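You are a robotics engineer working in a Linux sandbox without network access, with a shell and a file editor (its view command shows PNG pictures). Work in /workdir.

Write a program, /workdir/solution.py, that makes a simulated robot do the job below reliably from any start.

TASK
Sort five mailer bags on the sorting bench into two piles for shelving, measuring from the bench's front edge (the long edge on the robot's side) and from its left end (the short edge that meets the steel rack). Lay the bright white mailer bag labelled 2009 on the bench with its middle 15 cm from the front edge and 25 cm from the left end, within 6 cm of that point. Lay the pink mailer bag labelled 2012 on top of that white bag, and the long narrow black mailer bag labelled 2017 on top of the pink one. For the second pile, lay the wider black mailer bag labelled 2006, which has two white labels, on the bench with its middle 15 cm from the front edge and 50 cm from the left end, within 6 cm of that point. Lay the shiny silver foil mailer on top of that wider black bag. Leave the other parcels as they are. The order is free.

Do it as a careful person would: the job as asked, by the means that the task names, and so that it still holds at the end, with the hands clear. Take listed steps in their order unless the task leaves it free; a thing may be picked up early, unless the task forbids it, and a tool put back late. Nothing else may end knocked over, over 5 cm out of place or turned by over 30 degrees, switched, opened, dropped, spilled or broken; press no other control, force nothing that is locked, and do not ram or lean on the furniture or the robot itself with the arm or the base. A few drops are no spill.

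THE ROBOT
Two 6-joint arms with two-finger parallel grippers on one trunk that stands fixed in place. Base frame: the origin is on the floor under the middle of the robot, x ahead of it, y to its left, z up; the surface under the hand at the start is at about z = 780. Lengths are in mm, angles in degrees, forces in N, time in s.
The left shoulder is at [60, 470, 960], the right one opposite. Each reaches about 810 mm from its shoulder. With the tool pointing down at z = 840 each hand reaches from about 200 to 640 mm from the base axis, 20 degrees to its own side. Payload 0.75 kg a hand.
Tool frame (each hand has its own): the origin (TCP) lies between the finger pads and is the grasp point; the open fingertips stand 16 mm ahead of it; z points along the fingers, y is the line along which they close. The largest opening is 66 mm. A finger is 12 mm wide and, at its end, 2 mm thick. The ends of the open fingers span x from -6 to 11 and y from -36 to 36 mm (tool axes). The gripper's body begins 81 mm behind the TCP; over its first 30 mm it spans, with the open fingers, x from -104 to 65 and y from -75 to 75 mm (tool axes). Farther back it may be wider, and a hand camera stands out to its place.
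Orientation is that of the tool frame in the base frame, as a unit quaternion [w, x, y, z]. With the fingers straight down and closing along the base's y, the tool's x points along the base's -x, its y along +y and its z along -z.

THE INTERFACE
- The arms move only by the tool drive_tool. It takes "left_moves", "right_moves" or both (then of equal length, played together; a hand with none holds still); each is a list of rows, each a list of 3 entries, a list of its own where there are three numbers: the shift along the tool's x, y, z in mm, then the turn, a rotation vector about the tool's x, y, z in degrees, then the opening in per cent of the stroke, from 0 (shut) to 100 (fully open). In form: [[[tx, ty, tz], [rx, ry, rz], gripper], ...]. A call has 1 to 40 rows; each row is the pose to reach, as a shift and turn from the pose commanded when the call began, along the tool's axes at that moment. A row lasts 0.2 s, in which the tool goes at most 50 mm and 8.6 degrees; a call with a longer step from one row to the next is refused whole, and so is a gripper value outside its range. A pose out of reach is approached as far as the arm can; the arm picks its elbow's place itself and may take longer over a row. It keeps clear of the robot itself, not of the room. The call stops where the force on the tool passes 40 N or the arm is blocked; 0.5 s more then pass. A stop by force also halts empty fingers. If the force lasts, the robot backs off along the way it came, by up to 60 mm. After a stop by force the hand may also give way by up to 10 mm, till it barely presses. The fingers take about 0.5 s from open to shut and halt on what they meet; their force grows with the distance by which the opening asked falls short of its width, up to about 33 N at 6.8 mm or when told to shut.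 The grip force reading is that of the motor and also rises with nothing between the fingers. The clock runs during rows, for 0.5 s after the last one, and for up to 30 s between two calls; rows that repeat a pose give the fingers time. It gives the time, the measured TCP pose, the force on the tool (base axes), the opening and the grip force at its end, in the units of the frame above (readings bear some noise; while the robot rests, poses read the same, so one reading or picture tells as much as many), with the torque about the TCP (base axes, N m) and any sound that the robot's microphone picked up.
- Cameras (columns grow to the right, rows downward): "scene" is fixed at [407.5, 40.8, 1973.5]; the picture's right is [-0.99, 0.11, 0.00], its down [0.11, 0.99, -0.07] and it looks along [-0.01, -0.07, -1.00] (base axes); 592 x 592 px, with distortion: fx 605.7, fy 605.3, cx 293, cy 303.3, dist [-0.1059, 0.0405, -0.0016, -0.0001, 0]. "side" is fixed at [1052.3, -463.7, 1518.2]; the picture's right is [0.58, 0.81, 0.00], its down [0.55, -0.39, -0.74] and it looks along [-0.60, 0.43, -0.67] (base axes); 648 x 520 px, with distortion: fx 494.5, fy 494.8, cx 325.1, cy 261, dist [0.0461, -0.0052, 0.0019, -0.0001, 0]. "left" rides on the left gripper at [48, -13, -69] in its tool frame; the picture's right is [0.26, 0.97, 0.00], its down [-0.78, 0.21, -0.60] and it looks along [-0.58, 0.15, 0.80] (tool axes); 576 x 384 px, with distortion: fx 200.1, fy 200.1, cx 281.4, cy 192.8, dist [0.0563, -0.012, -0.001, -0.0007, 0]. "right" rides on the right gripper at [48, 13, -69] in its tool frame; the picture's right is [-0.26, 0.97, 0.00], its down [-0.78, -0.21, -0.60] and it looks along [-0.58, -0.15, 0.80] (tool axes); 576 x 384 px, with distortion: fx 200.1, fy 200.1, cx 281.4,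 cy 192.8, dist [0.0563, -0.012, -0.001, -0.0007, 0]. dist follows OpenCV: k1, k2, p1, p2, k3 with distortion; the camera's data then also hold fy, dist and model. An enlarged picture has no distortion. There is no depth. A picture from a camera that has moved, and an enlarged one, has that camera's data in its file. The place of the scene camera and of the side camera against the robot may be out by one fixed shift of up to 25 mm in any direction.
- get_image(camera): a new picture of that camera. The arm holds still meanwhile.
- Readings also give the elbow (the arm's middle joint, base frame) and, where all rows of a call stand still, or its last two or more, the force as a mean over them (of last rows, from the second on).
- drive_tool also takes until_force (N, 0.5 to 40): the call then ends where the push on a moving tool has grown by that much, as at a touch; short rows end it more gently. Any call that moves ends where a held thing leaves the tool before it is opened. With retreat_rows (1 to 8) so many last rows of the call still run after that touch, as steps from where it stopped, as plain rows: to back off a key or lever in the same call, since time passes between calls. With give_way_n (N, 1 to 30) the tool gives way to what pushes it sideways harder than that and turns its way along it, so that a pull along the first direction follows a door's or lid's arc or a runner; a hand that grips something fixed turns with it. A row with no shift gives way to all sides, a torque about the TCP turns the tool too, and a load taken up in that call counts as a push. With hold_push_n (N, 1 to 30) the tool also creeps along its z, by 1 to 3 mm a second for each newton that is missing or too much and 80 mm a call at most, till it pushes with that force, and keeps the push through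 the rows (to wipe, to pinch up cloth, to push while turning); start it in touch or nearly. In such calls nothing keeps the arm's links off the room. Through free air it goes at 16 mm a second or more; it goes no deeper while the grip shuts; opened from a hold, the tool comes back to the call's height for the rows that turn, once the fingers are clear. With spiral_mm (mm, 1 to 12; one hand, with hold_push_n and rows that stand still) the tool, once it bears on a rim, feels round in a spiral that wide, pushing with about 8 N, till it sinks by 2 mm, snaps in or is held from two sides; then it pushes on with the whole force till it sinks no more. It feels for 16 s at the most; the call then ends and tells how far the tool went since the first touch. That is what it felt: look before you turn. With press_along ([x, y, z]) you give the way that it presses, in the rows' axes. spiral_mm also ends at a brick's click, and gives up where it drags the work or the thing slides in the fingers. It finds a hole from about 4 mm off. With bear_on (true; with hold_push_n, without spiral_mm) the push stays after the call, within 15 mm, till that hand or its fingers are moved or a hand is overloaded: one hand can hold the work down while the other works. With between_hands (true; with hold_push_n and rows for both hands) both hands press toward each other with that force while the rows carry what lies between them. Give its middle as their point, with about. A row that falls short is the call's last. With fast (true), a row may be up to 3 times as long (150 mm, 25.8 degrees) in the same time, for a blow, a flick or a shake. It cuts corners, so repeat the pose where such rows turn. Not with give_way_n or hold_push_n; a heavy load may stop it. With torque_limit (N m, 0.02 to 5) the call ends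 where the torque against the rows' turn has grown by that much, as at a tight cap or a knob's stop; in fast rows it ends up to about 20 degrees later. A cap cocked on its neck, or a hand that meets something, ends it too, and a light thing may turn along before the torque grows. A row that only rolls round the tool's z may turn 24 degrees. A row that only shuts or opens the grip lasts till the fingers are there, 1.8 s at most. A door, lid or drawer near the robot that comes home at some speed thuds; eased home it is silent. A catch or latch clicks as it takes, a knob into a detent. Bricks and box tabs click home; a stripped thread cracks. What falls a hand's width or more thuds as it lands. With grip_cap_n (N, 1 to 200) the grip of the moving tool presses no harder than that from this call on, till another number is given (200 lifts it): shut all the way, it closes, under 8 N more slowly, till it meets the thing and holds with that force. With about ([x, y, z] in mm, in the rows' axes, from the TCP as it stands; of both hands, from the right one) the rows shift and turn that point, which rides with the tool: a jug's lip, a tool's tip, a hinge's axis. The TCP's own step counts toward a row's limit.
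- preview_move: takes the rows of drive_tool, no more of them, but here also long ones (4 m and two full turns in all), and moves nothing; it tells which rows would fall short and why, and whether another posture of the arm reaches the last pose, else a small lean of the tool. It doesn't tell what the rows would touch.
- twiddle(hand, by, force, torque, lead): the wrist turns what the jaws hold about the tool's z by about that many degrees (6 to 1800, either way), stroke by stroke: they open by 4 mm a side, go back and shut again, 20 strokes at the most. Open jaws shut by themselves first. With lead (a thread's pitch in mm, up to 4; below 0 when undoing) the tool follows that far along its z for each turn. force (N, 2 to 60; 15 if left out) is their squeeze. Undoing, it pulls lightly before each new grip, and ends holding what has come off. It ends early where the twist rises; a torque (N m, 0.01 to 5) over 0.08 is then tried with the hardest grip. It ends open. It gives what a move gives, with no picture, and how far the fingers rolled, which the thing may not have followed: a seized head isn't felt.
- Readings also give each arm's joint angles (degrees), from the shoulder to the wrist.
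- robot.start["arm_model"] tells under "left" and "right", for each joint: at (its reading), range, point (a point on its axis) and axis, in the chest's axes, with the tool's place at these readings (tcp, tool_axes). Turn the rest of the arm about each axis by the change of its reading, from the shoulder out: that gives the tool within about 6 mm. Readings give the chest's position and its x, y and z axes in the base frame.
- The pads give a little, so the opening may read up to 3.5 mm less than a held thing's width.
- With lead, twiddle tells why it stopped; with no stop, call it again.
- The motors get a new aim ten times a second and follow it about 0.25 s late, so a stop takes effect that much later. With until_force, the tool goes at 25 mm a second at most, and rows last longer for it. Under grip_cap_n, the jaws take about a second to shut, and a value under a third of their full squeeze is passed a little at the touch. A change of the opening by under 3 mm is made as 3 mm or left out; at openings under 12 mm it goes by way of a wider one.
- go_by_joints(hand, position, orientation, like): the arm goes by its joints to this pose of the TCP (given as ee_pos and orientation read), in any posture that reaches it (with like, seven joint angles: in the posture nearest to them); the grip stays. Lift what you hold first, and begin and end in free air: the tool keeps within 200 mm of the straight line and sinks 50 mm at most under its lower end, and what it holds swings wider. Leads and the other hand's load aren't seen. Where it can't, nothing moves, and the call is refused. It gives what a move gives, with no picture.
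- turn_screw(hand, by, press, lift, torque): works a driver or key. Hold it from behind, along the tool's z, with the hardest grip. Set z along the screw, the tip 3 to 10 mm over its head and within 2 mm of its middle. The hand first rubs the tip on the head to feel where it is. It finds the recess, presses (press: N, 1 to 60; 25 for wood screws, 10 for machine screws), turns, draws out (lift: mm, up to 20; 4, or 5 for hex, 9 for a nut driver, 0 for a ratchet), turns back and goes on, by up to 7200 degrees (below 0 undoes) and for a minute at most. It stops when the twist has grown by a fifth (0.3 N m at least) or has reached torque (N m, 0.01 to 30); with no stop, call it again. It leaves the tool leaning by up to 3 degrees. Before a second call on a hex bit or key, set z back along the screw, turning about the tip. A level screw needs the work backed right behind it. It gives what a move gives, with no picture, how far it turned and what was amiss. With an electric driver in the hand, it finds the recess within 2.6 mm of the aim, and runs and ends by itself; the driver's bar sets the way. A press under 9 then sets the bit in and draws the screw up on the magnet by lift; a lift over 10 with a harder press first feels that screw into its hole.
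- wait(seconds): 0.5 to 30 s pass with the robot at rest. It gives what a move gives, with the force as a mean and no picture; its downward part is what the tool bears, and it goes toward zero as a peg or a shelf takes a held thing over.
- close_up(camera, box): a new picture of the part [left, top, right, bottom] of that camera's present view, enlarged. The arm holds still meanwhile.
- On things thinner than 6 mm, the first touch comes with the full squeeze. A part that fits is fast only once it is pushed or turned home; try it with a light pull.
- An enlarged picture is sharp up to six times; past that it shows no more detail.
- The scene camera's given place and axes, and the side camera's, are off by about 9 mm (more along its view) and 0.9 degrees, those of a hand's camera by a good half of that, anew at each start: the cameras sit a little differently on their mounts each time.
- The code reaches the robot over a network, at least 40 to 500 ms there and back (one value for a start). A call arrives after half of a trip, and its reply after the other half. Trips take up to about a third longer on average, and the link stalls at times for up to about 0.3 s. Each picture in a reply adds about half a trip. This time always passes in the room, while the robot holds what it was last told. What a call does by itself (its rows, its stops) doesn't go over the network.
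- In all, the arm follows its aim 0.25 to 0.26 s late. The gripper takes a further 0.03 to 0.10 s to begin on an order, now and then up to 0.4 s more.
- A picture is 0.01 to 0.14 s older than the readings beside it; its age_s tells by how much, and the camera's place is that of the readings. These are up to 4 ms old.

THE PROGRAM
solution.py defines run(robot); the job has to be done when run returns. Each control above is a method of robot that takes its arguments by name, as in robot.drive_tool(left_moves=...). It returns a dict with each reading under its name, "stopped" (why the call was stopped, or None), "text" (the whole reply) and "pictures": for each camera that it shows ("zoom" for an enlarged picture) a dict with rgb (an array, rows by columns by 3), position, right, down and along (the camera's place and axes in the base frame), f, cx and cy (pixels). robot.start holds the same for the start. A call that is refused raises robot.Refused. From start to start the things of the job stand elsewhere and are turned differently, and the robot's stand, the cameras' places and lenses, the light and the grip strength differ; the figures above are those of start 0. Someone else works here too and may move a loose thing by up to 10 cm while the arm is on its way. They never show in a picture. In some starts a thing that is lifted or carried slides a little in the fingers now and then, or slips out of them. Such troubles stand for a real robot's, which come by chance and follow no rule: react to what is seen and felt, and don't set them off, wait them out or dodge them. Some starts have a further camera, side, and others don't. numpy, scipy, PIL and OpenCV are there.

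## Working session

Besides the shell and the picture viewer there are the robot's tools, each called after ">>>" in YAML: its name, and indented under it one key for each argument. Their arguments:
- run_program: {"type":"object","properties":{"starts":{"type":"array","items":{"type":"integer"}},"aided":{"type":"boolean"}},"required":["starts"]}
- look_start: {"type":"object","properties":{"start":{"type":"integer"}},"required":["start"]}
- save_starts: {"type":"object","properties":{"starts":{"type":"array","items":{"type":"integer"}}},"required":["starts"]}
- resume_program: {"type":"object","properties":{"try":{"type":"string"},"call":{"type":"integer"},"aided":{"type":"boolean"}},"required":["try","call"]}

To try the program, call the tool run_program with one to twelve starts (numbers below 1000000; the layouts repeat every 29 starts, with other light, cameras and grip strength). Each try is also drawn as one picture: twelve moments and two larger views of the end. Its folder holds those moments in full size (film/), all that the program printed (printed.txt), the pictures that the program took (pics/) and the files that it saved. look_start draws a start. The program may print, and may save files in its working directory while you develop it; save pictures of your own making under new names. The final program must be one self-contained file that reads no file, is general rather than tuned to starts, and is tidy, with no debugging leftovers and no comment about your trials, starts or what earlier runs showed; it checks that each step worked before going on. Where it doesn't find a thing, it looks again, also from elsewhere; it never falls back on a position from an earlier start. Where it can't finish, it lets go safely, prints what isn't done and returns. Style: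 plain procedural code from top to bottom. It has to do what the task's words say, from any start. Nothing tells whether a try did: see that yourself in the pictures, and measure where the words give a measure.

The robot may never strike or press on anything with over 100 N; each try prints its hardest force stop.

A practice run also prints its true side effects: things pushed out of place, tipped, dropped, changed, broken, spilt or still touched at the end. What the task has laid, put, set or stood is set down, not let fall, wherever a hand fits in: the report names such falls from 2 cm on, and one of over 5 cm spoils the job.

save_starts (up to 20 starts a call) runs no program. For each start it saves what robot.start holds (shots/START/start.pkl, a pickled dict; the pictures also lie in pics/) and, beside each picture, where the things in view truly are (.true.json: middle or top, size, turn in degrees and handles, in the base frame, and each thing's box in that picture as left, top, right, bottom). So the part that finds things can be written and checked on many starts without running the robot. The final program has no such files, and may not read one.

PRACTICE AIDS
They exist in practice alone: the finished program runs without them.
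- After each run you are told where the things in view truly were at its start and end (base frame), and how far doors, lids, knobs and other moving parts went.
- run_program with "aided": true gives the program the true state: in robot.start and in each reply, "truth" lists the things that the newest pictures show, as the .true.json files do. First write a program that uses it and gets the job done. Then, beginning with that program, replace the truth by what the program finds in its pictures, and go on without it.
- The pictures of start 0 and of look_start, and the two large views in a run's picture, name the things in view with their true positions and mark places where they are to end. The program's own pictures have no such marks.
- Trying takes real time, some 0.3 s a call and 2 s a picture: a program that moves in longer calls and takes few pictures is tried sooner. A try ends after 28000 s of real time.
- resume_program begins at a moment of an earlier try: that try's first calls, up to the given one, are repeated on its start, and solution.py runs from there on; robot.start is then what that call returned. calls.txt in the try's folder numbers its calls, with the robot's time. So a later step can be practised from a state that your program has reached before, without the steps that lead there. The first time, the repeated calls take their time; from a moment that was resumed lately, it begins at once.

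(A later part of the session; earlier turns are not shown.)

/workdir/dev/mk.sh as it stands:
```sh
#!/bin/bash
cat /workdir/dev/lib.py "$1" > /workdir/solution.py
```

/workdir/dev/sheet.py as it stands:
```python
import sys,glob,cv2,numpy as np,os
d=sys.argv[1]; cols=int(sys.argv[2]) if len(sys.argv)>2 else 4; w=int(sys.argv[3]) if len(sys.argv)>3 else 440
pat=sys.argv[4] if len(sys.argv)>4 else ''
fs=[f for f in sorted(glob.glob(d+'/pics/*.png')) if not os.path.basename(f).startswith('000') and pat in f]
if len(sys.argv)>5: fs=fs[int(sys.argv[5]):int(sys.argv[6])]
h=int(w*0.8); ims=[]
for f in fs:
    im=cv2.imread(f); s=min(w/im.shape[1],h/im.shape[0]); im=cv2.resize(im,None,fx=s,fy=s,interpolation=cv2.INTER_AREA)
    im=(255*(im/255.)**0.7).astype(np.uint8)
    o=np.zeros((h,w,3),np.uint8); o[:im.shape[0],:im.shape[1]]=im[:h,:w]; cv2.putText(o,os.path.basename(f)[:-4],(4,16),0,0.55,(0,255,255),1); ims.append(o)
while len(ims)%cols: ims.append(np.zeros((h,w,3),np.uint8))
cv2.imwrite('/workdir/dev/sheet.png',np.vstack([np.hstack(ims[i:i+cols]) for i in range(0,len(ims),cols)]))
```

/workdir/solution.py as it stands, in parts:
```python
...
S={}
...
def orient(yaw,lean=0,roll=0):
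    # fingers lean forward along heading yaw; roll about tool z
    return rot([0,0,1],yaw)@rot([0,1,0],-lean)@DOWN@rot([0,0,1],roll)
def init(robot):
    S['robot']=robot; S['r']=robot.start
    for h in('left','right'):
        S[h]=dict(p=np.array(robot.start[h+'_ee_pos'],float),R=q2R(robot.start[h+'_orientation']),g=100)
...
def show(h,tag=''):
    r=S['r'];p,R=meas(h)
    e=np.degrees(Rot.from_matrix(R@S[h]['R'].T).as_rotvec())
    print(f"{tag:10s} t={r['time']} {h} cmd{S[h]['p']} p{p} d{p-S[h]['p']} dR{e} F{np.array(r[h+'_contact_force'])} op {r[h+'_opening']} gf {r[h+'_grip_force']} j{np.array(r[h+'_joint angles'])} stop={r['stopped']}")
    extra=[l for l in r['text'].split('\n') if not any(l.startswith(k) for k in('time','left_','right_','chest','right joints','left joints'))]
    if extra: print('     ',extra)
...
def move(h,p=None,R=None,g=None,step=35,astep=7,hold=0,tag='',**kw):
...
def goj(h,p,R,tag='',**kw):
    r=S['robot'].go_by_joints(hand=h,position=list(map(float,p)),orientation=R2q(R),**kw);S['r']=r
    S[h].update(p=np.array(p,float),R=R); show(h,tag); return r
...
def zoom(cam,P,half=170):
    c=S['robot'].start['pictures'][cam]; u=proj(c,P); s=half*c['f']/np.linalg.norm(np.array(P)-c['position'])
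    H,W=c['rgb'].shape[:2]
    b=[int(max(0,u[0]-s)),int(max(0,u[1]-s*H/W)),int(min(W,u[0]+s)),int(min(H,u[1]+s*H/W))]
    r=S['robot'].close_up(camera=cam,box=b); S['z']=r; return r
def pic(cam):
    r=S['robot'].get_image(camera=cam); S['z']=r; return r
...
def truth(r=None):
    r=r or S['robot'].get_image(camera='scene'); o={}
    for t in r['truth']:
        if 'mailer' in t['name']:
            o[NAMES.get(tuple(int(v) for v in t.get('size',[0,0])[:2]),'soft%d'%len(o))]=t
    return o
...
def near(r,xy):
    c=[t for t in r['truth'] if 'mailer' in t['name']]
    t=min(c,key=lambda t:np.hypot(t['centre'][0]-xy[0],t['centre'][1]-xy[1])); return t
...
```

View /workdir/dev/sheet.png

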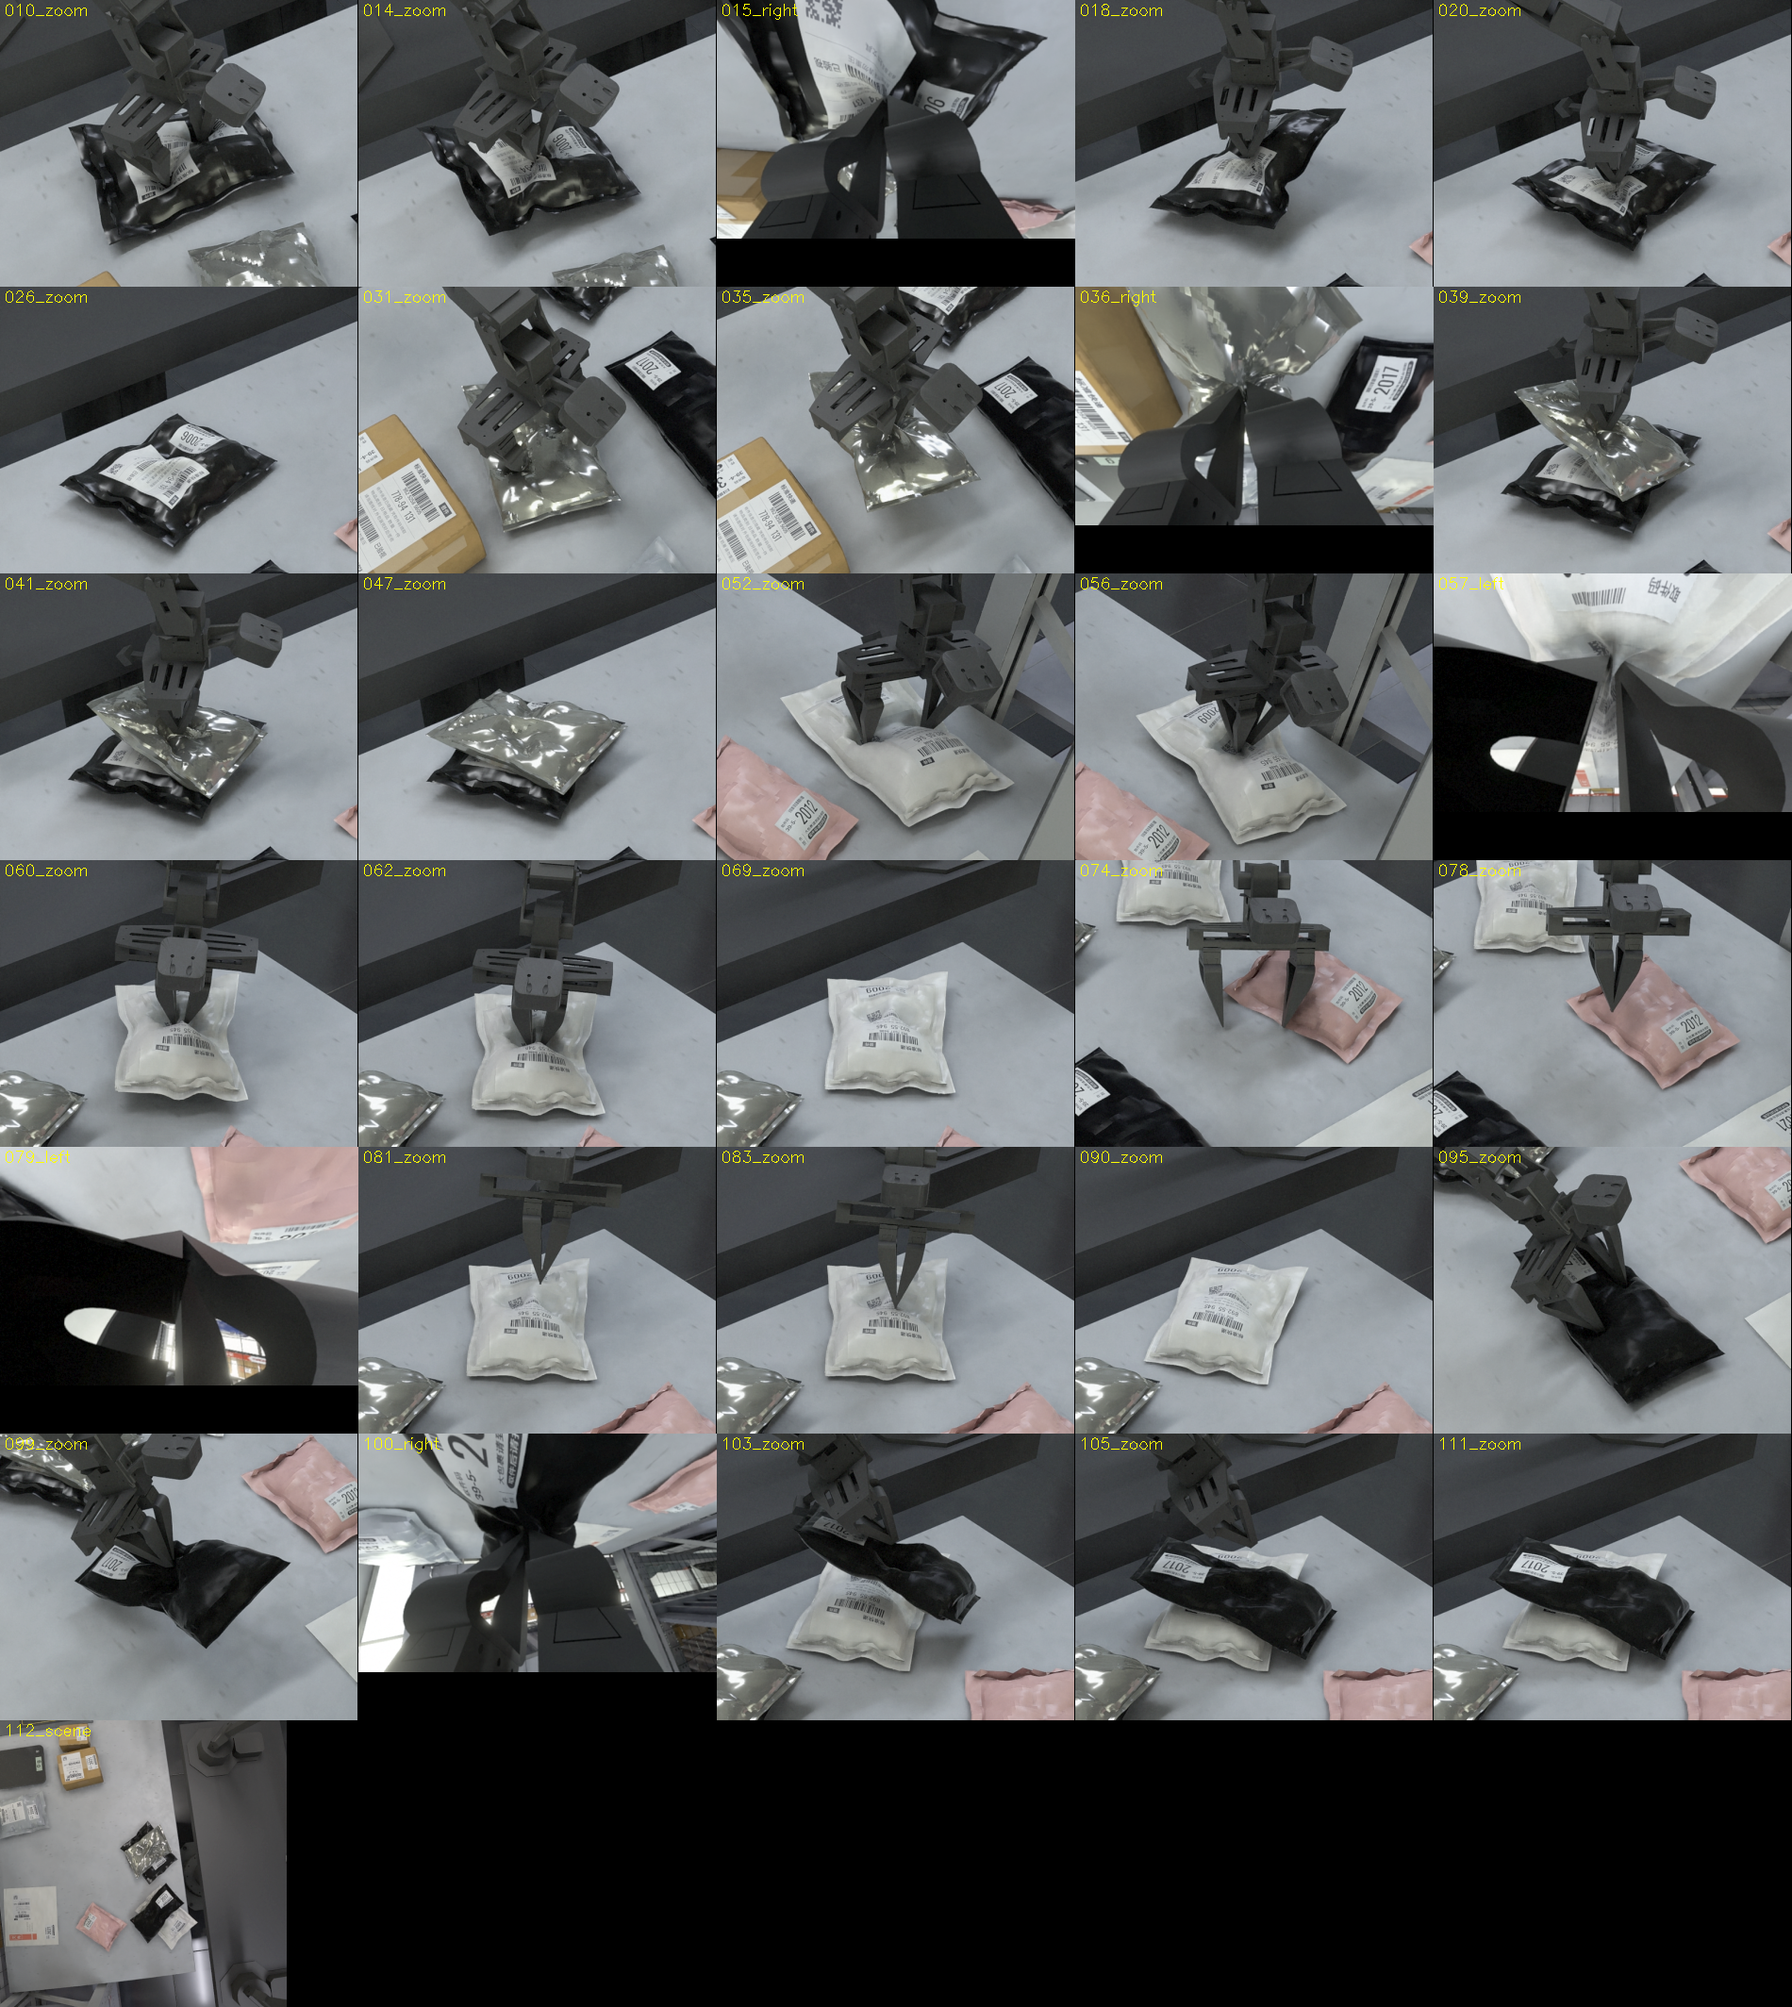

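```bash
cd /workdir; grep -v "^sync\|^park\|^over\|^hover\|^up2" runs/006_start0/printed.txt | awk '/TRUE/{ if (!seen[$0]++) print; next} {print substr($0,1,100)}'; cat runs/006_start0/calls.txt | head -5
```

```text
===== wide
right lean 0
press      t=13.8 right cmd[ 379. -301.  796.] p[ 383.2 -298.2  803.6] d[4.2 2.8 7.6] dR[ 0.3 -0.8 -
      TRUE mailer bag [381.0, -299.0, 798.0] top 825.0 corners [[467.0, -205.0, 792.0], [301.0, -196.0, 793.0], [296.0, -390.0, 822.0], [458.0, -403.0, 796.0]]
shut       t=17.1 right cmd[ 379. -301.  796.] p[ 383.8 -298.1  802.6] d[4.8 2.9 6.6] dR[ 0.7 -0.9  
lift       t=19.2 right cmd[ 379. -301.  856.] p[ 372.  -304.3  841. ] d[ -7.   -3.3 -15. ] dR[-1.4 
      TRUE mailer bag [369.0, -306.0, 820.0] top 868.0 corners [[453.0, -381.0, 823.0], [450.0, -214.0, 792.0], [288.0, -220.0, 810.0], [296.0, -399.0, 865.0]]
carry      t=22.4 right cmd[ 385. -100.  858.] p[ 379.  -104.2  851.2] d[-6.  -4.2 -6.8] dR[-0.9  0.
      TRUE mailer bag [383.0, -102.0, 829.0] top 882.0 corners [[492.0, -132.0, 832.0], [411.0, 9.0, 879.0], [273.0, -57.0, 821.0], [358.0, -224.0, 807.0]]
lower      t=24.7 right cmd[ 385. -100.  808.] p[384.9 -97.7 812.9] d[-0.1  2.3  4.9] dR[ 0.5 -0.2 -
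      TRUE mailer bag [387.0, -99.0, 799.0] top 837.0 corners [[493.0, -135.0, 797.0], [424.0, 18.0, 799.0], [278.0, -53.0, 798.0], [357.0, -215.0, 834.0]]
open       t=27.0 right cmd[ 385. -100.  808.] p[384.4 -99.2 808.4] d[-0.6  0.8  0.4] dR[-0.2  0.2 -
up         t=29.4 right cmd[ 385. -100.  908.] p[ 380.6 -103.7  881.6] d[ -4.4  -3.7 -26.4] dR[-2.6 
      TRUE mailer bag [379.0, -109.0, 795.0] top 823.0 corners [[487.0, -163.0, 794.0], [424.0, 11.0, 786.0], [269.0, -48.0, 787.0], [338.0, -232.0, 806.0]]
===== foil
right lean 0
press      t=41.6 right cmd[ 599. -306.  796.] p[ 600.3 -304.6  803.3] d[1.3 1.4 7.3] dR[ 0.2 -0.6 -
      TRUE foil mailer [601.0, -306.0, 797.0] top 822.0 corners [[707.0, -261.0, 794.0], [528.0, -233.0, 797.0], [498.0, -348.0, 815.0], [659.0, -377.0, 790.0]]
shut       t=44.9 right cmd[ 599. -306.  796.] p[ 600.6 -306.8  801. ] d[ 1.6 -0.8  5. ] dR[-0.  -0.
lift       t=47.3 right cmd[ 599. -306.  896.] p[ 591.8 -308.3  862.6] d[ -7.2  -2.3 -33.4] dR[-1.  
      TRUE foil mailer [592.0, -307.0, 849.0] top 884.0 corners [[663.0, -350.0, 835.0], [685.0, -246.0, 832.0], [537.0, -246.0, 854.0], [494.0, -355.0, 880.0]]
carry      t=51.1 right cmd[ 385. -100.  898.] p[ 384.9 -104.2  875. ] d[ -0.1  -4.2 -23. ] dR[-1.9 
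      TRUE mailer bag [367.0, -101.0, 796.0] top 822.0 corners [[486.0, -128.0, 796.0], [382.0, 26.0, 786.0], [246.0, -68.0, 787.0], [357.0, -230.0, 807.0]]
      TRUE foil mailer [381.0, -104.0, 855.0] top 918.0 corners [[457.0, -113.0, 822.0], [429.0, -13.0, 802.0], [302.0, -79.0, 875.0], [333.0, -188.0, 915.0]]
lower      t=53.4 right cmd[ 385. -100.  848.] p[ 386.1 -101.1  848.9] d[ 1.1 -1.1  0.9] dR[-0.3  0.
      TRUE mailer bag [367.0, -101.0, 795.0] top 820.0 corners [[485.0, -126.0, 795.0], [378.0, 27.0, 785.0], [245.0, -71.0, 789.0], [359.0, -229.0, 809.0]]
      TRUE foil mailer [382.0, -100.0, 838.0] top 896.0 corners [[461.0, -92.0, 805.0], [415.0, 3.0, 815.0], [298.0, -90.0, 852.0], [349.0, -192.0, 892.0]]
open       t=55.5 right cmd[ 385. -100.  848.] p[ 384.6 -101.6  845.1] d[-0.4 -1.6 -2.9] dR[-0.3  0.
up         t=57.9 right cmd[ 385. -100.  948.] p[ 382.1 -104.   921.1] d[ -2.9  -4.  -26.9] dR[-2.1 
      TRUE mailer bag [367.0, -101.0, 795.0] top 821.0 corners [[485.0, -126.0, 795.0], [378.0, 27.0, 786.0], [245.0, -70.0, 788.0], [359.0, -230.0, 806.0]]
      TRUE foil mailer [370.0, -104.0, 828.0] top 851.0 corners [[455.0, -120.0, 818.0], [423.0, 0.0, 827.0], [277.0, -90.0, 822.0], [313.0, -206.0, 830.0]]
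===== white
left lean 7
press      t=70.8 left cmd[623.2 263.7 795.9] p[626.9 263.2 809.1] d[ 3.7 -0.5 13.2] dR[-0.5 -1.2  0
      TRUE mailer bag [627.0, 261.0, 799.0] top 833.0 corners [[739.0, 325.0, 788.0], [533.0, 342.0, 821.0], [513.0, 188.0, 798.0], [710.0, 178.0, 791.0]]
shut       t=74.2 left cmd[623.2 263.7 795.9] p[625.5 260.8 804.2] d[ 2.3 -2.9  8.3] dR[-0.5 -1.1  0
lift       t=75.8 left cmd[623.2 263.7 855.9] p[614.7 265.4 821.8] d[ -8.5   1.7 -34.1] dR[1.1 3.  0
      TRUE mailer bag [616.0, 266.0, 803.0] top 835.0 corners [[725.0, 323.0, 787.0], [533.0, 354.0, 831.0], [503.0, 202.0, 802.0], [687.0, 176.0, 785.0]]
carry      t=79.4 left cmd[383.6 151.4 857.9] p[379.3 156.2 836.5] d[ -4.3   4.8 -21.4] dR[2.  2.2 0
      TRUE mailer bag [381.0, 156.0, 816.0] top 853.0 corners [[504.0, 162.0, 805.0], [340.0, 273.0, 829.0], [252.0, 144.0, 811.0], [410.0, 44.0, 812.0]]
lower      t=81.7 left cmd[383.6 151.4 807.9] p[383.9 151.6 808.8] d[0.3 0.2 0.9] dR[-0.1  0.1  0.3]
      TRUE mailer bag [386.0, 151.0, 798.0] top 832.0 corners [[510.0, 157.0, 787.0], [351.0, 266.0, 821.0], [257.0, 142.0, 798.0], [415.0, 40.0, 791.0]]
open       t=89.1 left cmd[383.6 151.4 807.9] p[383.6 149.9 810.4] d[-0.  -1.5  2.5] dR[-0.1 -0.   0
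up         t=91.5 left cmd[381.9 153.1 907.7] p[377.5 157.6 881. ] d[ -4.4   4.5 -26.7] dR[2.1 2.4 0
      TRUE mailer bag [351.0, 172.0, 796.0] top 832.0 corners [[478.0, 174.0, 786.0], [307.0, 292.0, 806.0], [218.0, 163.0, 790.0], [381.0, 58.0, 786.0]]
===== pink
left lean 32
press      t=104.9 left cmd[611.1  73.  793.6] p[612.   72.7 799.9] d[ 0.9 -0.3  6.3] dR[-0.1 -0.3  
      TRUE mailer bag [621.0, 161.0, 794.0] top 819.0 corners [[713.0, 109.0, 781.0], [690.0, 237.0, 789.0], [529.0, 223.0, 804.0], [553.0, 83.0, 788.0]]
shut       t=107.0 left cmd[611.1  73.  793.6] p[617.4  79.8 798.6] d[6.3 6.8 5. ] dR[ 0.2 -0.7  0.5
lift       t=109.4 left cmd[611.1  73.  898.6] p[605.8  77.3 855.4] d[ -5.3   4.3 -43.2] dR[2.5 3.  
      TRUE mailer bag [614.0, 148.0, 794.0] top 819.0 corners [[700.0, 204.0, 790.0], [541.0, 232.0, 803.0], [528.0, 90.0, 791.0], [691.0, 74.0, 781.0]]
carry      t=112.8 left cmd[379.  155.9 900.6] p[378.7 157.6 881.6] d[ -0.3   1.7 -19. ] dR[1.6 1.7 
lower      t=115.1 left cmd[379.  155.9 850.6] p[377.6 156.9 848. ] d[-1.4  1.  -2.6] dR[0.3 0.3 0.2
open       t=117.6 left cmd[379.  155.9 850.6] p[378.3 156.8 848.4] d[-0.7  0.9 -2.2] dR[0.  0.2 0.3
up         t=120.0 left cmd[371.4 163.4 947.5] p[366.8 166.9 926.6] d[ -4.6   3.5 -20.9] dR[ 1.9  2.
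      TRUE mailer bag [331.0, 160.0, 796.0] top 832.0 corners [[456.0, 128.0, 784.0], [318.0, 288.0, 805.0], [200.0, 186.0, 791.0], [332.0, 41.0, 785.0]]
===== long
right lean 39
press      t=133.1 right cmd[ 656.2 -135.9  792.4] p[ 660.9 -134.5  804.6] d[ 4.7  1.4 12.2] dR[ 0.4
      TRUE mailer bag [666.0, -132.0, 798.0] top 824.0 corners [[765.0, -189.0, 792.0], [782.0, -72.0, 795.0], [550.0, -88.0, 797.0], [550.0, -186.0, 808.0]]
shut       t=136.4 right cmd[ 656.2 -135.9  792.4] p[ 660.4 -132.8  801.6] d[4.2 3.1 9.2] dR[ 0.9 -1
lift       t=139.4 right cmd[ 656.2 -135.9  930.4] p[ 649.2 -139.5  882.9] d[ -7.   -3.6 -47.5] dR[-
      TRUE mailer bag [660.0, -134.0, 865.0] top 925.0 corners [[756.0, -169.0, 871.0], [752.0, -60.0, 921.0], [552.0, -117.0, 849.0], [571.0, -209.0, 814.0]]
carry      t=144.2 right cmd[380.3 141.1 932.4] p[380.  136.6 917.5] d[ -0.3  -4.5 -14.9] dR[-1.2  0
      TRUE mailer bag [593.0, 167.0, 794.0] top 819.0 corners [[695.0, 157.0, 790.0], [588.0, 278.0, 803.0], [489.0, 176.0, 790.0], [606.0, 61.0, 781.0]]
      TRUE mailer bag [384.0, 143.0, 883.0] top 945.0 corners [[484.0, 155.0, 860.0], [425.0, 249.0, 819.0], [282.0, 112.0, 917.0], [344.0, 37.0, 943.0]]
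lower      t=146.0 right cmd[380.3 141.1 882.4] p[380.6 138.5 912.2] d[ 0.3 -2.6 29.8] dR[-0.9  0.8 
      ['stopped in row 2 (right hand): the held thing left the tool; the commanded pose is now the m
      TRUE mailer bag [371.0, 142.0, 836.0] top 874.0 corners [[474.0, 153.0, 806.0], [418.0, 257.0, 791.0], [263.0, 111.0, 865.0], [319.0, 28.0, 870.0]]
open       t=148.5 right cmd[380.6 138.5 912.2] p[380.1 138.4 912.6] d[-0.5 -0.1  0.4] dR[ 0.   0.2 
up         t=150.3 right cmd[374.5 129.9 978. ] p[376.3 128.9 960.2] d[  1.8  -1.  -17.8] dR[-0.8  0
      TRUE mailer bag [371.0, 143.0, 836.0] top 875.0 corners [[474.0, 154.0, 805.0], [417.0, 258.0, 789.0], [262.0, 110.0, 865.0], [320.0, 28.0, 870.0]]
1 1.8 s drive_tool
2 5.4 s drive_tool
3 6.2 s go_by_joints
4 7.0 s go_by_joints
5 9.8 s drive_tool
```

```bash
cd /workdir; ls -la --time-style=full-iso runs/006_start0 solution.py runs/005_start0 | cut -c30-; cat > dev/e3.py <<'EOF'
import time
def soft(r,xy,tag=''):
    t=near(r,xy); 
    if 'corners' in t: print('      TRUE',tag,t['centre'],'top',t['top_z'],'cz',[c[2] for c in t['corners']], 'c0',t['corners'][0][:2])
    else: print('      TRUE',tag,t['centre'],'asleep')
    return np.array(t['centre'][:2])
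def run(robot):
    init(robot)
    T=truth(robot.start)
    h='right'
    c=np.array(T['wide']['centre'][:2])
    for k,(yaw,depth,cap) in enumerate([(0,-10,200),(90,-10,200),(0,-10,15),(45,-10,200)]):
        print('=====',yaw,depth,cap,time.time())
        R=orient(yaw); tip=R[:,2]*16
        G=np.array([*c,780])-tip
        if k==0: goj(h,G+[0,0,100],R)
        else: move(h,G+[0,0,100],R,100)
        move(h,G+[0,0,depth],R,100,step=10,hold=2,tag='press',grip_cap_n=cap)
        move(h,None,None,0,hold=2,tag='shut')
        soft(zoom('side',[*c,820],150),c)
        move(h,G+[0,0,90],R,0,step=12,tag='lift')
        r=zoom('side',[*c,850],150);soft(r,c); pic(h)
        for i in range(3):
            S['r']=robot.wait(seconds=2); show(h,'wait'); soft(S['r'],c)
        move(h,G+[0,0,15],R,0,step=12,hold=1,tag='lower'); soft(S['r'],c)
        move(h,None,None,100,hold=2,tag='open'); soft(S['r'],c)
        move(h,G+[0,0,100],R,100,step=12,tag='up'); soft(S['r'],c)
        for i in range(3):
            S['r']=robot.wait(seconds=1); c=soft(S['r'],c)
        zoom('side',[*c,820],150)
    print(time.time())
EOF
dev/mk.sh dev/e3.py
```

```text
 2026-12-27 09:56:22.951979740 +0000 solution.py



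96 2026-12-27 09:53:08.351988479 +0000 .
96 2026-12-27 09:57:10.827977590 +0000 ..
04 1970-01-01 00:00:00.000000000 +0000 calls.txt
96 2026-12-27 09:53:08.339988480 +0000 film
80 1970-01-01 00:00:00.000000000 +0000 film.png
96 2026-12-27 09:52:44.728409023 +0000 pics
36 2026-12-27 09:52:42.963989619 +0000 printed.txt
05 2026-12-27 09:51:47.114697815 +0000 solution.py



96 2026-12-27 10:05:41.687954648 +0000 .
96 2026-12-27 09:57:10.827977590 +0000 ..
59 1970-01-01 00:00:00.000000000 +0000 calls.txt
96 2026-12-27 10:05:41.675954648 +0000 film
48 1970-01-01 00:00:00.000000000 +0000 film.png
96 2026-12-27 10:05:22.085995281 +0000 pics
07 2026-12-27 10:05:20.379955605 +0000 printed.txt
00 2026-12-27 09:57:10.834697619 +0000 solution.py
```

>>> run_program:
  starts: [0]
  aided: true

```text
start 0: the program ran to its end; ended at 115 s after 68 calls; force stops 0; side effects: mailer was dropped, not set down; mailer bag was let fall 6 cm into its place; picture: runs/007_start0/film.png
truly, at the start (base frame, mm): mailer bag middle [625.0, 263.0, 807.0], turned 90.0 degrees; sorting bench front top [365.0, -450.0, 780.0], turned -90.0 degrees; mailer bag middle [618.0, 68.0, 800.0], turned -90.0 degrees; mailer bag middle [665.0, -131.0, 805.0], turned -179.0 degrees; mailer bag middle [379.0, -301.0, 803.0], turned 0.0 degrees; foil mailer middle [599.0, -306.0, 799.0], turned -10.0 degrees; parcel box middle [740.0, 680.0, 1179.0], turned -92.0 degrees
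truly, at the end (base frame, mm): mailer bag middle [625.0, 263.0, 807.0], turned 90.0 degrees; sorting bench front top [365.0, -450.0, 780.0], turned -90.0 degrees; mailer bag middle [618.0, 68.0, 800.0], turned -90.0 degrees; mailer bag middle [665.0, -131.0, 805.0], turned -179.0 degrees; mailer bag middle [339.0, -306.0, 796.0]; foil mailer middle [599.0, -306.0, 799.0], turned -10.0 degrees; parcel box middle [600.0, -475.0, 815.0], turned -84.0 degrees; parcel box middle [740.0, 680.0, 1179.0], turned -92.0 degrees; parcel box middle [610.0, -615.0, 810.0], turned -94.0 degrees
.3  -1.7 -10.5] dR[-1.   1.5  0.2] F[ -2.3  -1.6 -11.5] op 2.2 gf 32.9 j[ 30.3  11.5   0.  112.4   0.   57.9 -14.9] stop=None
      TRUE  [367.0, -292.0, 854.0] top 903.0 cz [800.0, 880.0, 896.0, 840.0] c0 [458.0, -224.0]
wait       t=101.7 right cmd[ 376. -286.  886.] p[ 372.4 -287.7  877.6] d[-3.6 -1.7 -8.4] dR[-0.7  1.2  0.2] F[-0.3 -0.8 -8.3] op 0.0 gf 25.8 j[ 30.3  11.2   0.  112.2  -0.1  58.1 -14.9] stop=None
      TRUE  [339.0, -306.0, 796.0] top 821.0 cz [784.0, 792.0, 816.0, 801.0] c0 [461.0, -268.0]
wait       t=104.3 right cmd[ 376. -286.  886.] p[ 373.1 -287.2  878.6] d[-2.9 -1.2 -7.4] dR[-0.7  1.1  0.2] F[ 0.2  0.4 -7.5] op 0.0 gf 26.0 j[ 30.3  11.2   0.  112.1  -0.1  58.1 -14.9] stop=None
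      TRUE  [339.0, -306.0, 796.0] top 821.0 cz [784.0, 791.0, 816.0, 801.0] c0 [461.0, -268.0]
wait       t=106.9 right cmd[ 376. -286.  886.] p[ 373.7 -286.9  879.4] d[-2.3 -0.9 -6.6] dR[-0.7  1.   0.2] F[ 2.2  0.5 -6.7] op 0.0 gf 25.2 j[ 30.3  11.1   0.  112.   -0.1  58.1 -14.9] stop=None
      TRUE  [339.0, -306.0, 796.0] top 821.0 cz [784.0, 791.0, 816.0, 801.0] c0 [461.0, -268.0]
lower      t=107.8 right cmd[ 376. -286.  811.] p[ 374.1 -287.   879.6] d[-1.9 -1.  68.6] dR[-0.7  0.8  0. ] F[2.6 1.4 1.2] op 0.0 gf 25.6 j[ 30.3  11.1   0.  112.   -0.2  58.1 -14.7] stop=stopped in row 1 (right hand): the held thing left the tool; the commanded pose is now the measured one
      ['stopped in row 1 (right hand): the held thing left the tool; the commanded pose is now the measured one']
      TRUE  [339.0, -306.0, 796.0] top 821.0 cz [784.0, 791.0, 816.0, 801.0] c0 [461.0, -268.0]
open       t=109.4 right cmd[ 374.1 -287.   879.6] p[ 373.8 -287.5  879.6] d[-0.3 -0.5  0. ] dR[-0.2  0.2  0. ] F[2.3 0.6 1.4] op 65.9 gf 0.2 j[ 30.4  11.1   0.  112.   -0.3  58.3 -14.5] stop=None
      TRUE  [339.0, -306.0, 796.0] top 821.0 cz [784.0, 791.0, 816.0, 801.0] c0 [461.0, -268.0]
up         t=110.4 right cmd[ 376. -286.  896.] p[ 372.4 -287.4  886.4] d[-3.6 -1.4 -9.6] dR[-1.   1.5  0. ] F[ -2.7  -1.  -10.1] op 65.9 gf 0.0 j[ 30.4  10.4   0.  111.4  -0.1  59.9 -14.6] stop=None
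      TRUE  [339.0, -306.0, 796.0] top 821.0 cz [784.0, 791.0, 816.0, 801.0] c0 [461.0, -268.0]
      TRUE  [339.0, -306.0, 796.0] top 821.0 cz [784.0, 791.0, 816.0, 801.0] c0 [461.0, -268.0]
      TRUE  [339.0, -306.0, 796.0] top 821.0 cz [784.0, 791.0, 816.0, 801.0] c0 [461.0, -268.0]
      TRUE  [339.0, -306.0, 796.0] top 821.0 cz [784.0, 791.0, 816.0, 801.0] c0 [461.0, -268.0]
1798366371.1116502
```

```bash
cd /workdir; d=$(ls -d runs/* | tail -1); python3 dev/sheet.py $d 4 450; cut -c1-190 $d/printed.txt
```

```text
===== 0 -10 200 1798366066.0318112
           t=1.5 right cmd[ 379. -301.  896.] p[ 376.9 -300.6  885.2] d[ -2.1   0.4 -10.8] dR[-0.8  1.8  0. ] F[14.7  7.5 -1.1] op 65.9 gf 0.0 j[ 28.   10.3   0.  111.9   0.1  59.8  27.9] st
press      t=4.6 right cmd[ 379. -301.  786.] p[ 385.3 -298.   799.8] d[ 6.3  3.  13.8] dR[ 0.9 -1.6  0. ] F[-3.3 -1.5 32. ] op 65.9 gf 0.1 j[ 27.9  20.2   0.  117.4   0.1  40.6  27.8] stop=
shut       t=7.4 right cmd[ 379. -301.  786.] p[ 388.2 -299.8  800.2] d[ 9.2  1.2 14.2] dR[ 0.8 -2.2  0.2] F[ 0.5 -3.2 32.6] op 7.3 gf 22.6 j[ 27.6  20.2   0.  117.4  -0.4  40.1  27.7] stop=
      TRUE  [385.0, -301.0, 795.0] top 835.0 cz [785.0, 796.0, 831.0, 792.0] c0 [466.0, -214.0]
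lift       t=10.4 right cmd[ 379. -301.  886.] p[ 372.  -304.4  868.6] d[ -7.   -3.4 -17.4] dR[-1.3  2.6  0.1] F[ -1.5  -0.3 -11.4] op 4.3 gf 33.4 j[ 27.9  11.6   0.  113.8   0.1  57.6  27.7
      TRUE  [365.0, -308.0, 849.0] top 884.0 cz [830.0, 857.0, 880.0, 826.0] c0 [457.0, -231.0]
wait       t=13.2 right cmd[ 379. -301.  886.] p[ 372.6 -303.7  869.8] d[ -6.4  -2.7 -16.2] dR[-1.3  2.5  0.1] F[ 1.1 -0.4 -9.7] op 3.0 gf 33.2 j[ 28.   11.5   0.  113.6   0.1  57.6  27.7] s
      TRUE  [370.0, -308.0, 850.0] top 885.0 cz [841.0, 827.0, 878.0, 852.0] c0 [460.0, -230.0]
wait       t=15.8 right cmd[ 379. -301.  886.] p[ 372.9 -303.3  870.7] d[ -6.1  -2.3 -15.3] dR[-1.1  2.4  0.1] F[ 1.8  1.  -9.5] op 3.5 gf 33.0 j[ 28.   11.5   0.  113.5   0.2  57.7  27.7] s
      TRUE  [369.0, -308.0, 851.0] top 889.0 cz [841.0, 811.0, 871.0, 870.0] c0 [466.0, -237.0]
wait       t=18.4 right cmd[ 379. -301.  886.] p[ 373.4 -302.9  871.7] d[ -5.6  -1.9 -14.3] dR[-1.1  2.2  0.2] F[ 0.8 -0.3 -8.5] op 3.5 gf 32.6 j[ 28.   11.4   0.  113.4   0.2  57.7  27.7] s
      TRUE  [372.0, -309.0, 851.0] top 891.0 cz [847.0, 806.0, 865.0, 871.0] c0 [466.0, -234.0]
lower      t=20.6 right cmd[ 379. -301.  811.] p[ 380.4 -300.2  811.4] d[1.4 0.8 0.4] dR[-0.1  0.3  0.2] F[4.3 2.1 6.9] op 3.0 gf 33.0 j[ 27.9  18.8   0.  116.6   0.1  45.   27.5] stop=None
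      TRUE  [377.0, -305.0, 798.0] top 831.0 cz [790.0, 790.0, 820.0, 800.0] c0 [477.0, -235.0]
open       t=22.4 right cmd[ 379. -301.  811.] p[ 379.7 -300.1  809.7] d[ 0.7  0.9 -1.3] dR[0.  0.2 0.1] F[-0.6  0.   3.4] op 64.8 gf 0.0 j[ 27.9  18.9   0.  116.9   0.2  44.5  27.6] stop=No
      TRUE  [380.0, -290.0, 796.0] top 831.0 cz [785.0, 796.0, 828.0, 795.0] c0 [467.0, -203.0]
up         t=24.6 right cmd[ 379. -301.  896.] p[ 371.6 -304.4  879.6] d[ -7.4  -3.4 -16.4] dR[-1.   2.3  0.1] F[ -2.6  -1.5 -10.2] op 65.9 gf 0.0 j[ 27.9  10.2   0.  113.3   0.3  59.1  27.6
      TRUE  [361.0, -288.0, 795.0] top 825.0 cz [783.0, 791.0, 821.0, 791.0] c0 [451.0, -201.0]
      TRUE  [361.0, -287.0, 795.0] top 823.0 cz [785.0, 789.0, 817.0, 790.0] c0 [452.0, -200.0]
      TRUE  [361.0, -287.0, 795.0] top 823.0 cz [785.0, 789.0, 817.0, 790.0] c0 [452.0, -200.0]
      TRUE  [361.0, -287.0, 795.0] top 823.0 cz [785.0, 789.0, 817.0, 790.0] c0 [452.0, -200.0]
===== 90 -10 200 1798366165.6743362
           t=32.6 right cmd[ 361. -287.  896.] p[ 359.5 -288.   884.3] d[ -1.5  -1.  -11.7] dR[-1.   1.6 -0.5] F[15.3  8.  -1.9] op 65.9 gf 0.0 j[ 31.3   8.9   0.  114.    0.   59.  -58.2] s
press      t=35.8 right cmd[ 361. -287.  786.] p[ 364.5 -283.8  800.6] d[ 3.5  3.2 14.6] dR[ 0.7 -1.4  0.1] F[-0.8 -1.7 31.6] op 65.9 gf 0.1 j[ 31.5  18.8   0.  119.8  -0.2  39.9 -58.4] stop
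shut       t=38.4 right cmd[ 361. -287.  786.] p[ 366.4 -283.4  801.8] d[ 5.4  3.6 15.8] dR[ 1.  -1.9 -0.6] F[-6.1 -5.8 35.9] op 7.3 gf 26.4 j[ 31.4  18.6   0.  119.8  -0.3  39.5 -57.8] stop
      TRUE  [367.0, -283.0, 796.0] top 832.0 cz [803.0, 785.0, 795.0, 829.0] c0 [447.0, -376.0]
lift       t=41.2 right cmd[ 361. -287.  886.] p[ 355.3 -290.5  859.5] d[ -5.7  -3.5 -26.5] dR[-1.5  2.  -0.2] F[3.9 1.2 2. ] op 0.0 gf 0.0 j[ 31.5  11.3   0.  116.4  -0.4  54.9 -58. ] stop=
      ['stopped in row 9 (right hand): the held thing left the tool; the commanded pose is now the measured one']
      TRUE  [364.0, -288.0, 795.0] top 823.0 cz [783.0, 788.0, 819.0, 795.0] c0 [462.0, -212.0]
wait       t=44.0 right cmd[ 355.3 -290.5  859.5] p[ 355.  -290.5  859.3] d[-0.3  0.  -0.2] dR[0. 0. 0.] F[2.8 1.2 1.9] op 0.0 gf 0.0 j[ 31.5  11.3   0.  116.5  -0.5  54.8 -58. ] stop=None
      TRUE  [363.0, -288.0, 795.0] top 820.0 cz [782.0, 787.0, 816.0, 793.0] c0 [462.0, -212.0]
wait       t=46.6 right cmd[ 355.3 -290.5  859.5] p[ 354.8 -290.5  859.1] d[-0.5  0.  -0.4] dR[-0.2  0.   0. ] F[1.8 0.7 1.2] op 0.0 gf 0.1 j[ 31.6  11.3   0.  116.5  -0.5  54.8 -58. ] stop=
      TRUE  [363.0, -288.0, 795.0] top 820.0 cz [782.0, 787.0, 816.0, 793.0] c0 [462.0, -212.0]
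wait       t=49.2 right cmd[ 355.3 -290.5  859.5] p[ 354.6 -290.5  859. ] d[-0.7  0.  -0.5] dR[-0.2  0.   0. ] F[1.6 0.5 1.4] op 0.0 gf 0.0 j[ 31.6  11.3   0.  116.5  -0.5  54.8 -58. ] stop=
      TRUE  [363.0, -288.0, 795.0] top 820.0 cz [782.0, 787.0, 816.0, 793.0] c0 [462.0, -212.0]
lower      t=51.0 right cmd[ 361. -287.  811.] p[ 363.6 -284.3  816.8] d[2.6 2.7 5.8] dR[ 0.5 -0.6  0.1] F[4.1 2.8 8.3] op 0.0 gf 0.1 j[ 31.4  16.6   0.  118.9   0.2  43.7 -58.9] stop=None
      TRUE  [364.0, -288.0, 795.0] top 822.0 cz [783.0, 789.0, 819.0, 795.0] c0 [463.0, -211.0]
open       t=52.5 right cmd[ 361. -287.  811.] p[ 363.2 -285.   815.9] d[2.2 2.  4.9] dR[ 0.5 -0.5  0.1] F[1.3 1.3 6.2] op 65.1 gf 0.2 j[ 31.3  16.7   0.  119.    0.2  43.7 -58.9] stop=None
      TRUE  [387.0, -287.0, 795.0] top 822.0 cz [783.0, 789.0, 818.0, 796.0] c0 [487.0, -211.0]
up         t=54.7 right cmd[ 361. -287.  896.] p[ 356.5 -288.8  886. ] d[ -4.5  -1.8 -10. ] dR[-0.7  1.5  0.2] F[-3.7 -1.7 -9.9] op 65.9 gf 0.1 j[ 31.3   8.2   0.  114.7   0.2  58.9 -59. ] s
      TRUE  [375.0, -291.0, 795.0] top 821.0 cz [782.0, 786.0, 812.0, 790.0] c0 [475.0, -212.0]
      TRUE  [375.0, -291.0, 795.0] top 821.0 cz [782.0, 785.0, 811.0, 789.0] c0 [475.0, -212.0]
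      TRUE  [375.0, -291.0, 795.0] top 821.0 cz [782.0, 785.0, 811.0, 789.0] c0 [475.0, -212.0]
      TRUE  [375.0, -291.0, 795.0] top 821.0 cz [782.0, 785.0, 811.0, 789.0] c0 [475.0, -212.0]
===== 0 -10 15 1798366240.7832115
           t=62.8 right cmd[ 375. -291.  896.] p[ 371.9 -292.1  896.1] d[-3.1 -1.1  0.1] dR[0.  0.  0.3] F[-12.3  -5.2  -1.1] op 65.9 gf 0.2 j[ 29.7   8.    0.  112.6   0.   59.4  29.3] stop
press      t=66.0 right cmd[ 375. -291.  786.] p[ 381.4 -286.9  800.8] d[ 6.4  4.1 14.8] dR[ 1.  -1.8 -0.1] F[ 0.9 -0.7 23.1] op 65.9 gf 0.1 j[ 29.7  20.2   0.  117.2   0.   40.6  29.7] stop
shut       t=69.6 right cmd[ 375. -291.  786.] p[ 383.8 -288.4  799.6] d[ 8.8  2.6 13.6] dR[ 1.1 -2.2  0.5] F[ 2.1 -1.7 21.6] op 30.8 gf 8.2 j[ 29.3  20.3   0.  117.2  -0.1  40.   28.9] stop
      TRUE  [378.0, -290.0, 796.0] top 828.0 cz [787.0, 801.0, 824.0, 800.0] c0 [475.0, -212.0]
lift       t=72.2 right cmd[ 375. -291.  886.] p[ 370.  -293.6  873.8] d[ -5.   -2.6 -12.2] dR[-0.8  1.6  0.1] F[ 1.7  0.4 -9.6] op 14.3 gf 8.4 j[ 29.6  11.    0.  113.5   0.1  57.4  29.3] s
      TRUE  [366.0, -297.0, 849.0] top 900.0 cz [891.0, 827.0, 812.0, 874.0] c0 [461.0, -228.0]
wait       t=75.0 right cmd[ 375. -291.  886.] p[ 370.8 -292.7  876.2] d[-4.2 -1.7 -9.8] dR[-0.7  1.3  0. ] F[ 0.7  1.9 -8.6] op 2.7 gf 10.7 j[ 29.7  10.7   0.  113.3   0.1  57.4  29.5] stop
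      TRUE  [370.0, -291.0, 853.0] top 922.0 cz [920.0, 828.0, 795.0, 902.0] c0 [453.0, -224.0]
wait       t=77.6 right cmd[ 375. -291.  886.] p[ 371.5 -292.5  877.6] d[-3.5 -1.5 -8.4] dR[-0.5  1.   0. ] F[ 4.2  3.  -3.6] op 0.0 gf 25.8 j[ 29.7  10.5   0.  113.3   0.1  57.4  29.5] stop
      TRUE  [376.0, -286.0, 795.0] top 821.0 cz [782.0, 790.0, 812.0, 793.0] c0 [493.0, -236.0]
wait       t=80.2 right cmd[ 375. -291.  886.] p[ 371.8 -292.4  878.1] d[-3.2 -1.4 -7.9] dR[-0.5  0.9  0. ] F[ 4.2  2.2 -5.3] op 0.0 gf 25.7 j[ 29.7  10.5   0.  113.3   0.1  57.4  29.5] stop
      TRUE  [376.0, -286.0, 795.0] top 821.0 cz [782.0, 790.0, 812.0, 793.0] c0 [493.0, -236.0]
lower      t=81.1 right cmd[ 375. -291.  811.] p[ 371.8 -292.1  878.2] d[-3.2 -1.1 67.2] dR[-0.3  0.9  0. ] F[-4.6 -2.9 -1.3] op 0.0 gf 25.8 j[ 29.7  10.4   0.  113.2   0.1  57.3  29.5] stop
      ['stopped in row 1 (right hand): the held thing left the tool; the commanded pose is now the measured one']
      TRUE  [376.0, -286.0, 795.0] top 821.0 cz [782.0, 790.0, 812.0, 793.0] c0 [493.0, -236.0]
open       t=82.7 right cmd[ 371.8 -292.1  878.2] p[ 371.9 -292.5  878.1] d[ 0.1 -0.4 -0.1] dR[-0.2 -0.1  0. ] F[ 2.2 -0.3 -0.1] op 65.9 gf 0.1 j[ 29.7  10.4   0.  113.3  -0.1  57.4  29.7] s
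      TRUE  [376.0, -286.0, 795.0] top 821.0 cz [782.0, 790.0, 812.0, 793.0] c0 [493.0, -236.0]
up         t=83.7 right cmd[ 375. -291.  896.] p[ 371.8 -292.5  886.8] d[-3.2 -1.5 -9.2] dR[-0.9  1.4  0. ] F[-2.6 -1.8 -9.4] op 65.9 gf 0.0 j[ 29.7   9.9   0.  112.1  -0.1  59.8  29.7] stop
      TRUE  [376.0, -286.0, 795.0] top 821.0 cz [782.0, 790.0, 812.0, 793.0] c0 [493.0, -236.0]
      TRUE  [376.0, -286.0, 795.0] top 821.0 cz [782.0, 790.0, 812.0, 793.0] c0 [493.0, -236.0]
      TRUE  [376.0, -286.0, 795.0] top 821.0 cz [782.0, 790.0, 812.0, 793.0] c0 [493.0, -236.0]
      TRUE  [376.0, -286.0, 795.0] top 821.0 cz [782.0, 790.0, 812.0, 793.0] c0 [493.0, -236.0]
===== 45 -10 200 1798366309.0664625
           t=90.6 right cmd[ 376. -286.  896.] p[ 373.1 -289.6  889.5] d[-2.9 -3.6 -6.5] dR[-0.7  1.  -0.6] F[-4.1 -3.  -4.7] op 65.9 gf 0.1 j[ 30.    9.7   0.  111.7  -0.1  59.7 -14.4] stop
press      t=93.7 right cmd[ 376. -286.  786.] p[ 383.6 -280.9  800.5] d[ 7.6  5.1 14.5] dR[ 1.  -1.7 -0.1] F[ 2.  -0.7 20.3] op 65.6 gf 0.1 j[ 30.4  20.9   0.  115.9  -0.2  41.2 -14.5] stop
shut       t=96.5 right cmd[ 376. -286.  786.] p[ 382.8 -278.   801.2] d[ 6.8  8.  15.2] dR[ 1.2 -1.9 -0.3] F[-8.  -2.9 23.5] op 7.3 gf 25.4 j[ 30.7  20.8   0.  115.9   0.1  41.1 -14.1] stop
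      TRUE  [378.0, -280.0, 798.0] top 834.0 cz [787.0, 799.0, 831.0, 811.0] c0 [486.0, -221.0]
lift       t=98.9 right cmd[ 376. -286.  886.] p[ 371.7 -287.7  875.5] d[ -4.3  -1.7 -10.5] dR[-1.   1.5  0.2] F[ -2.3  -1.6 -11.5] op 2.2 gf 32.9 j[ 30.3  11.5   0.  112.4   0.   57.9 -14.9
      TRUE  [367.0, -292.0, 854.0] top 903.0 cz [800.0, 880.0, 896.0, 840.0] c0 [458.0, -224.0]
wait       t=101.7 right cmd[ 376. -286.  886.] p[ 372.4 -287.7  877.6] d[-3.6 -1.7 -8.4] dR[-0.7  1.2  0.2] F[-0.3 -0.8 -8.3] op 0.0 gf 25.8 j[ 30.3  11.2   0.  112.2  -0.1  58.1 -14.9] sto
      TRUE  [339.0, -306.0, 796.0] top 821.0 cz [784.0, 792.0, 816.0, 801.0] c0 [461.0, -268.0]
wait       t=104.3 right cmd[ 376. -286.  886.] p[ 373.1 -287.2  878.6] d[-2.9 -1.2 -7.4] dR[-0.7  1.1  0.2] F[ 0.2  0.4 -7.5] op 0.0 gf 26.0 j[ 30.3  11.2   0.  112.1  -0.1  58.1 -14.9] sto
      TRUE  [339.0, -306.0, 796.0] top 821.0 cz [784.0, 791.0, 816.0, 801.0] c0 [461.0, -268.0]
wait       t=106.9 right cmd[ 376. -286.  886.] p[ 373.7 -286.9  879.4] d[-2.3 -0.9 -6.6] dR[-0.7  1.   0.2] F[ 2.2  0.5 -6.7] op 0.0 gf 25.2 j[ 30.3  11.1   0.  112.   -0.1  58.1 -14.9] sto
      TRUE  [339.0, -306.0, 796.0] top 821.0 cz [784.0, 791.0, 816.0, 801.0] c0 [461.0, -268.0]
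lower      t=107.8 right cmd[ 376. -286.  811.] p[ 374.1 -287.   879.6] d[-1.9 -1.  68.6] dR[-0.7  0.8  0. ] F[2.6 1.4 1.2] op 0.0 gf 25.6 j[ 30.3  11.1   0.  112.   -0.2  58.1 -14.7] stop=s
      ['stopped in row 1 (right hand): the held thing left the tool; the commanded pose is now the measured one']
      TRUE  [339.0, -306.0, 796.0] top 821.0 cz [784.0, 791.0, 816.0, 801.0] c0 [461.0, -268.0]
open       t=109.4 right cmd[ 374.1 -287.   879.6] p[ 373.8 -287.5  879.6] d[-0.3 -0.5  0. ] dR[-0.2  0.2  0. ] F[2.3 0.6 1.4] op 65.9 gf 0.2 j[ 30.4  11.1   0.  112.   -0.3  58.3 -14.5] sto
      TRUE  [339.0, -306.0, 796.0] top 821.0 cz [784.0, 791.0, 816.0, 801.0] c0 [461.0, -268.0]
up         t=110.4 right cmd[ 376. -286.  896.] p[ 372.4 -287.4  886.4] d[-3.6 -1.4 -9.6] dR[-1.   1.5  0. ] F[ -2.7  -1.  -10.1] op 65.9 gf 0.0 j[ 30.4  10.4   0.  111.4  -0.1  59.9 -14.6] 
      TRUE  [339.0, -306.0, 796.0] top 821.0 cz [784.0, 791.0, 816.0, 801.0] c0 [461.0, -268.0]
      TRUE  [339.0, -306.0, 796.0] top 821.0 cz [784.0, 791.0, 816.0, 801.0] c0 [461.0, -268.0]
      TRUE  [339.0, -306.0, 796.0] top 821.0 cz [784.0, 791.0, 816.0, 801.0] c0 [461.0, -268.0]
      TRUE  [339.0, -306.0, 796.0] top 821.0 cz [784.0, 791.0, 816.0, 801.0] c0 [461.0, -268.0]
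1798366371.1116502
```

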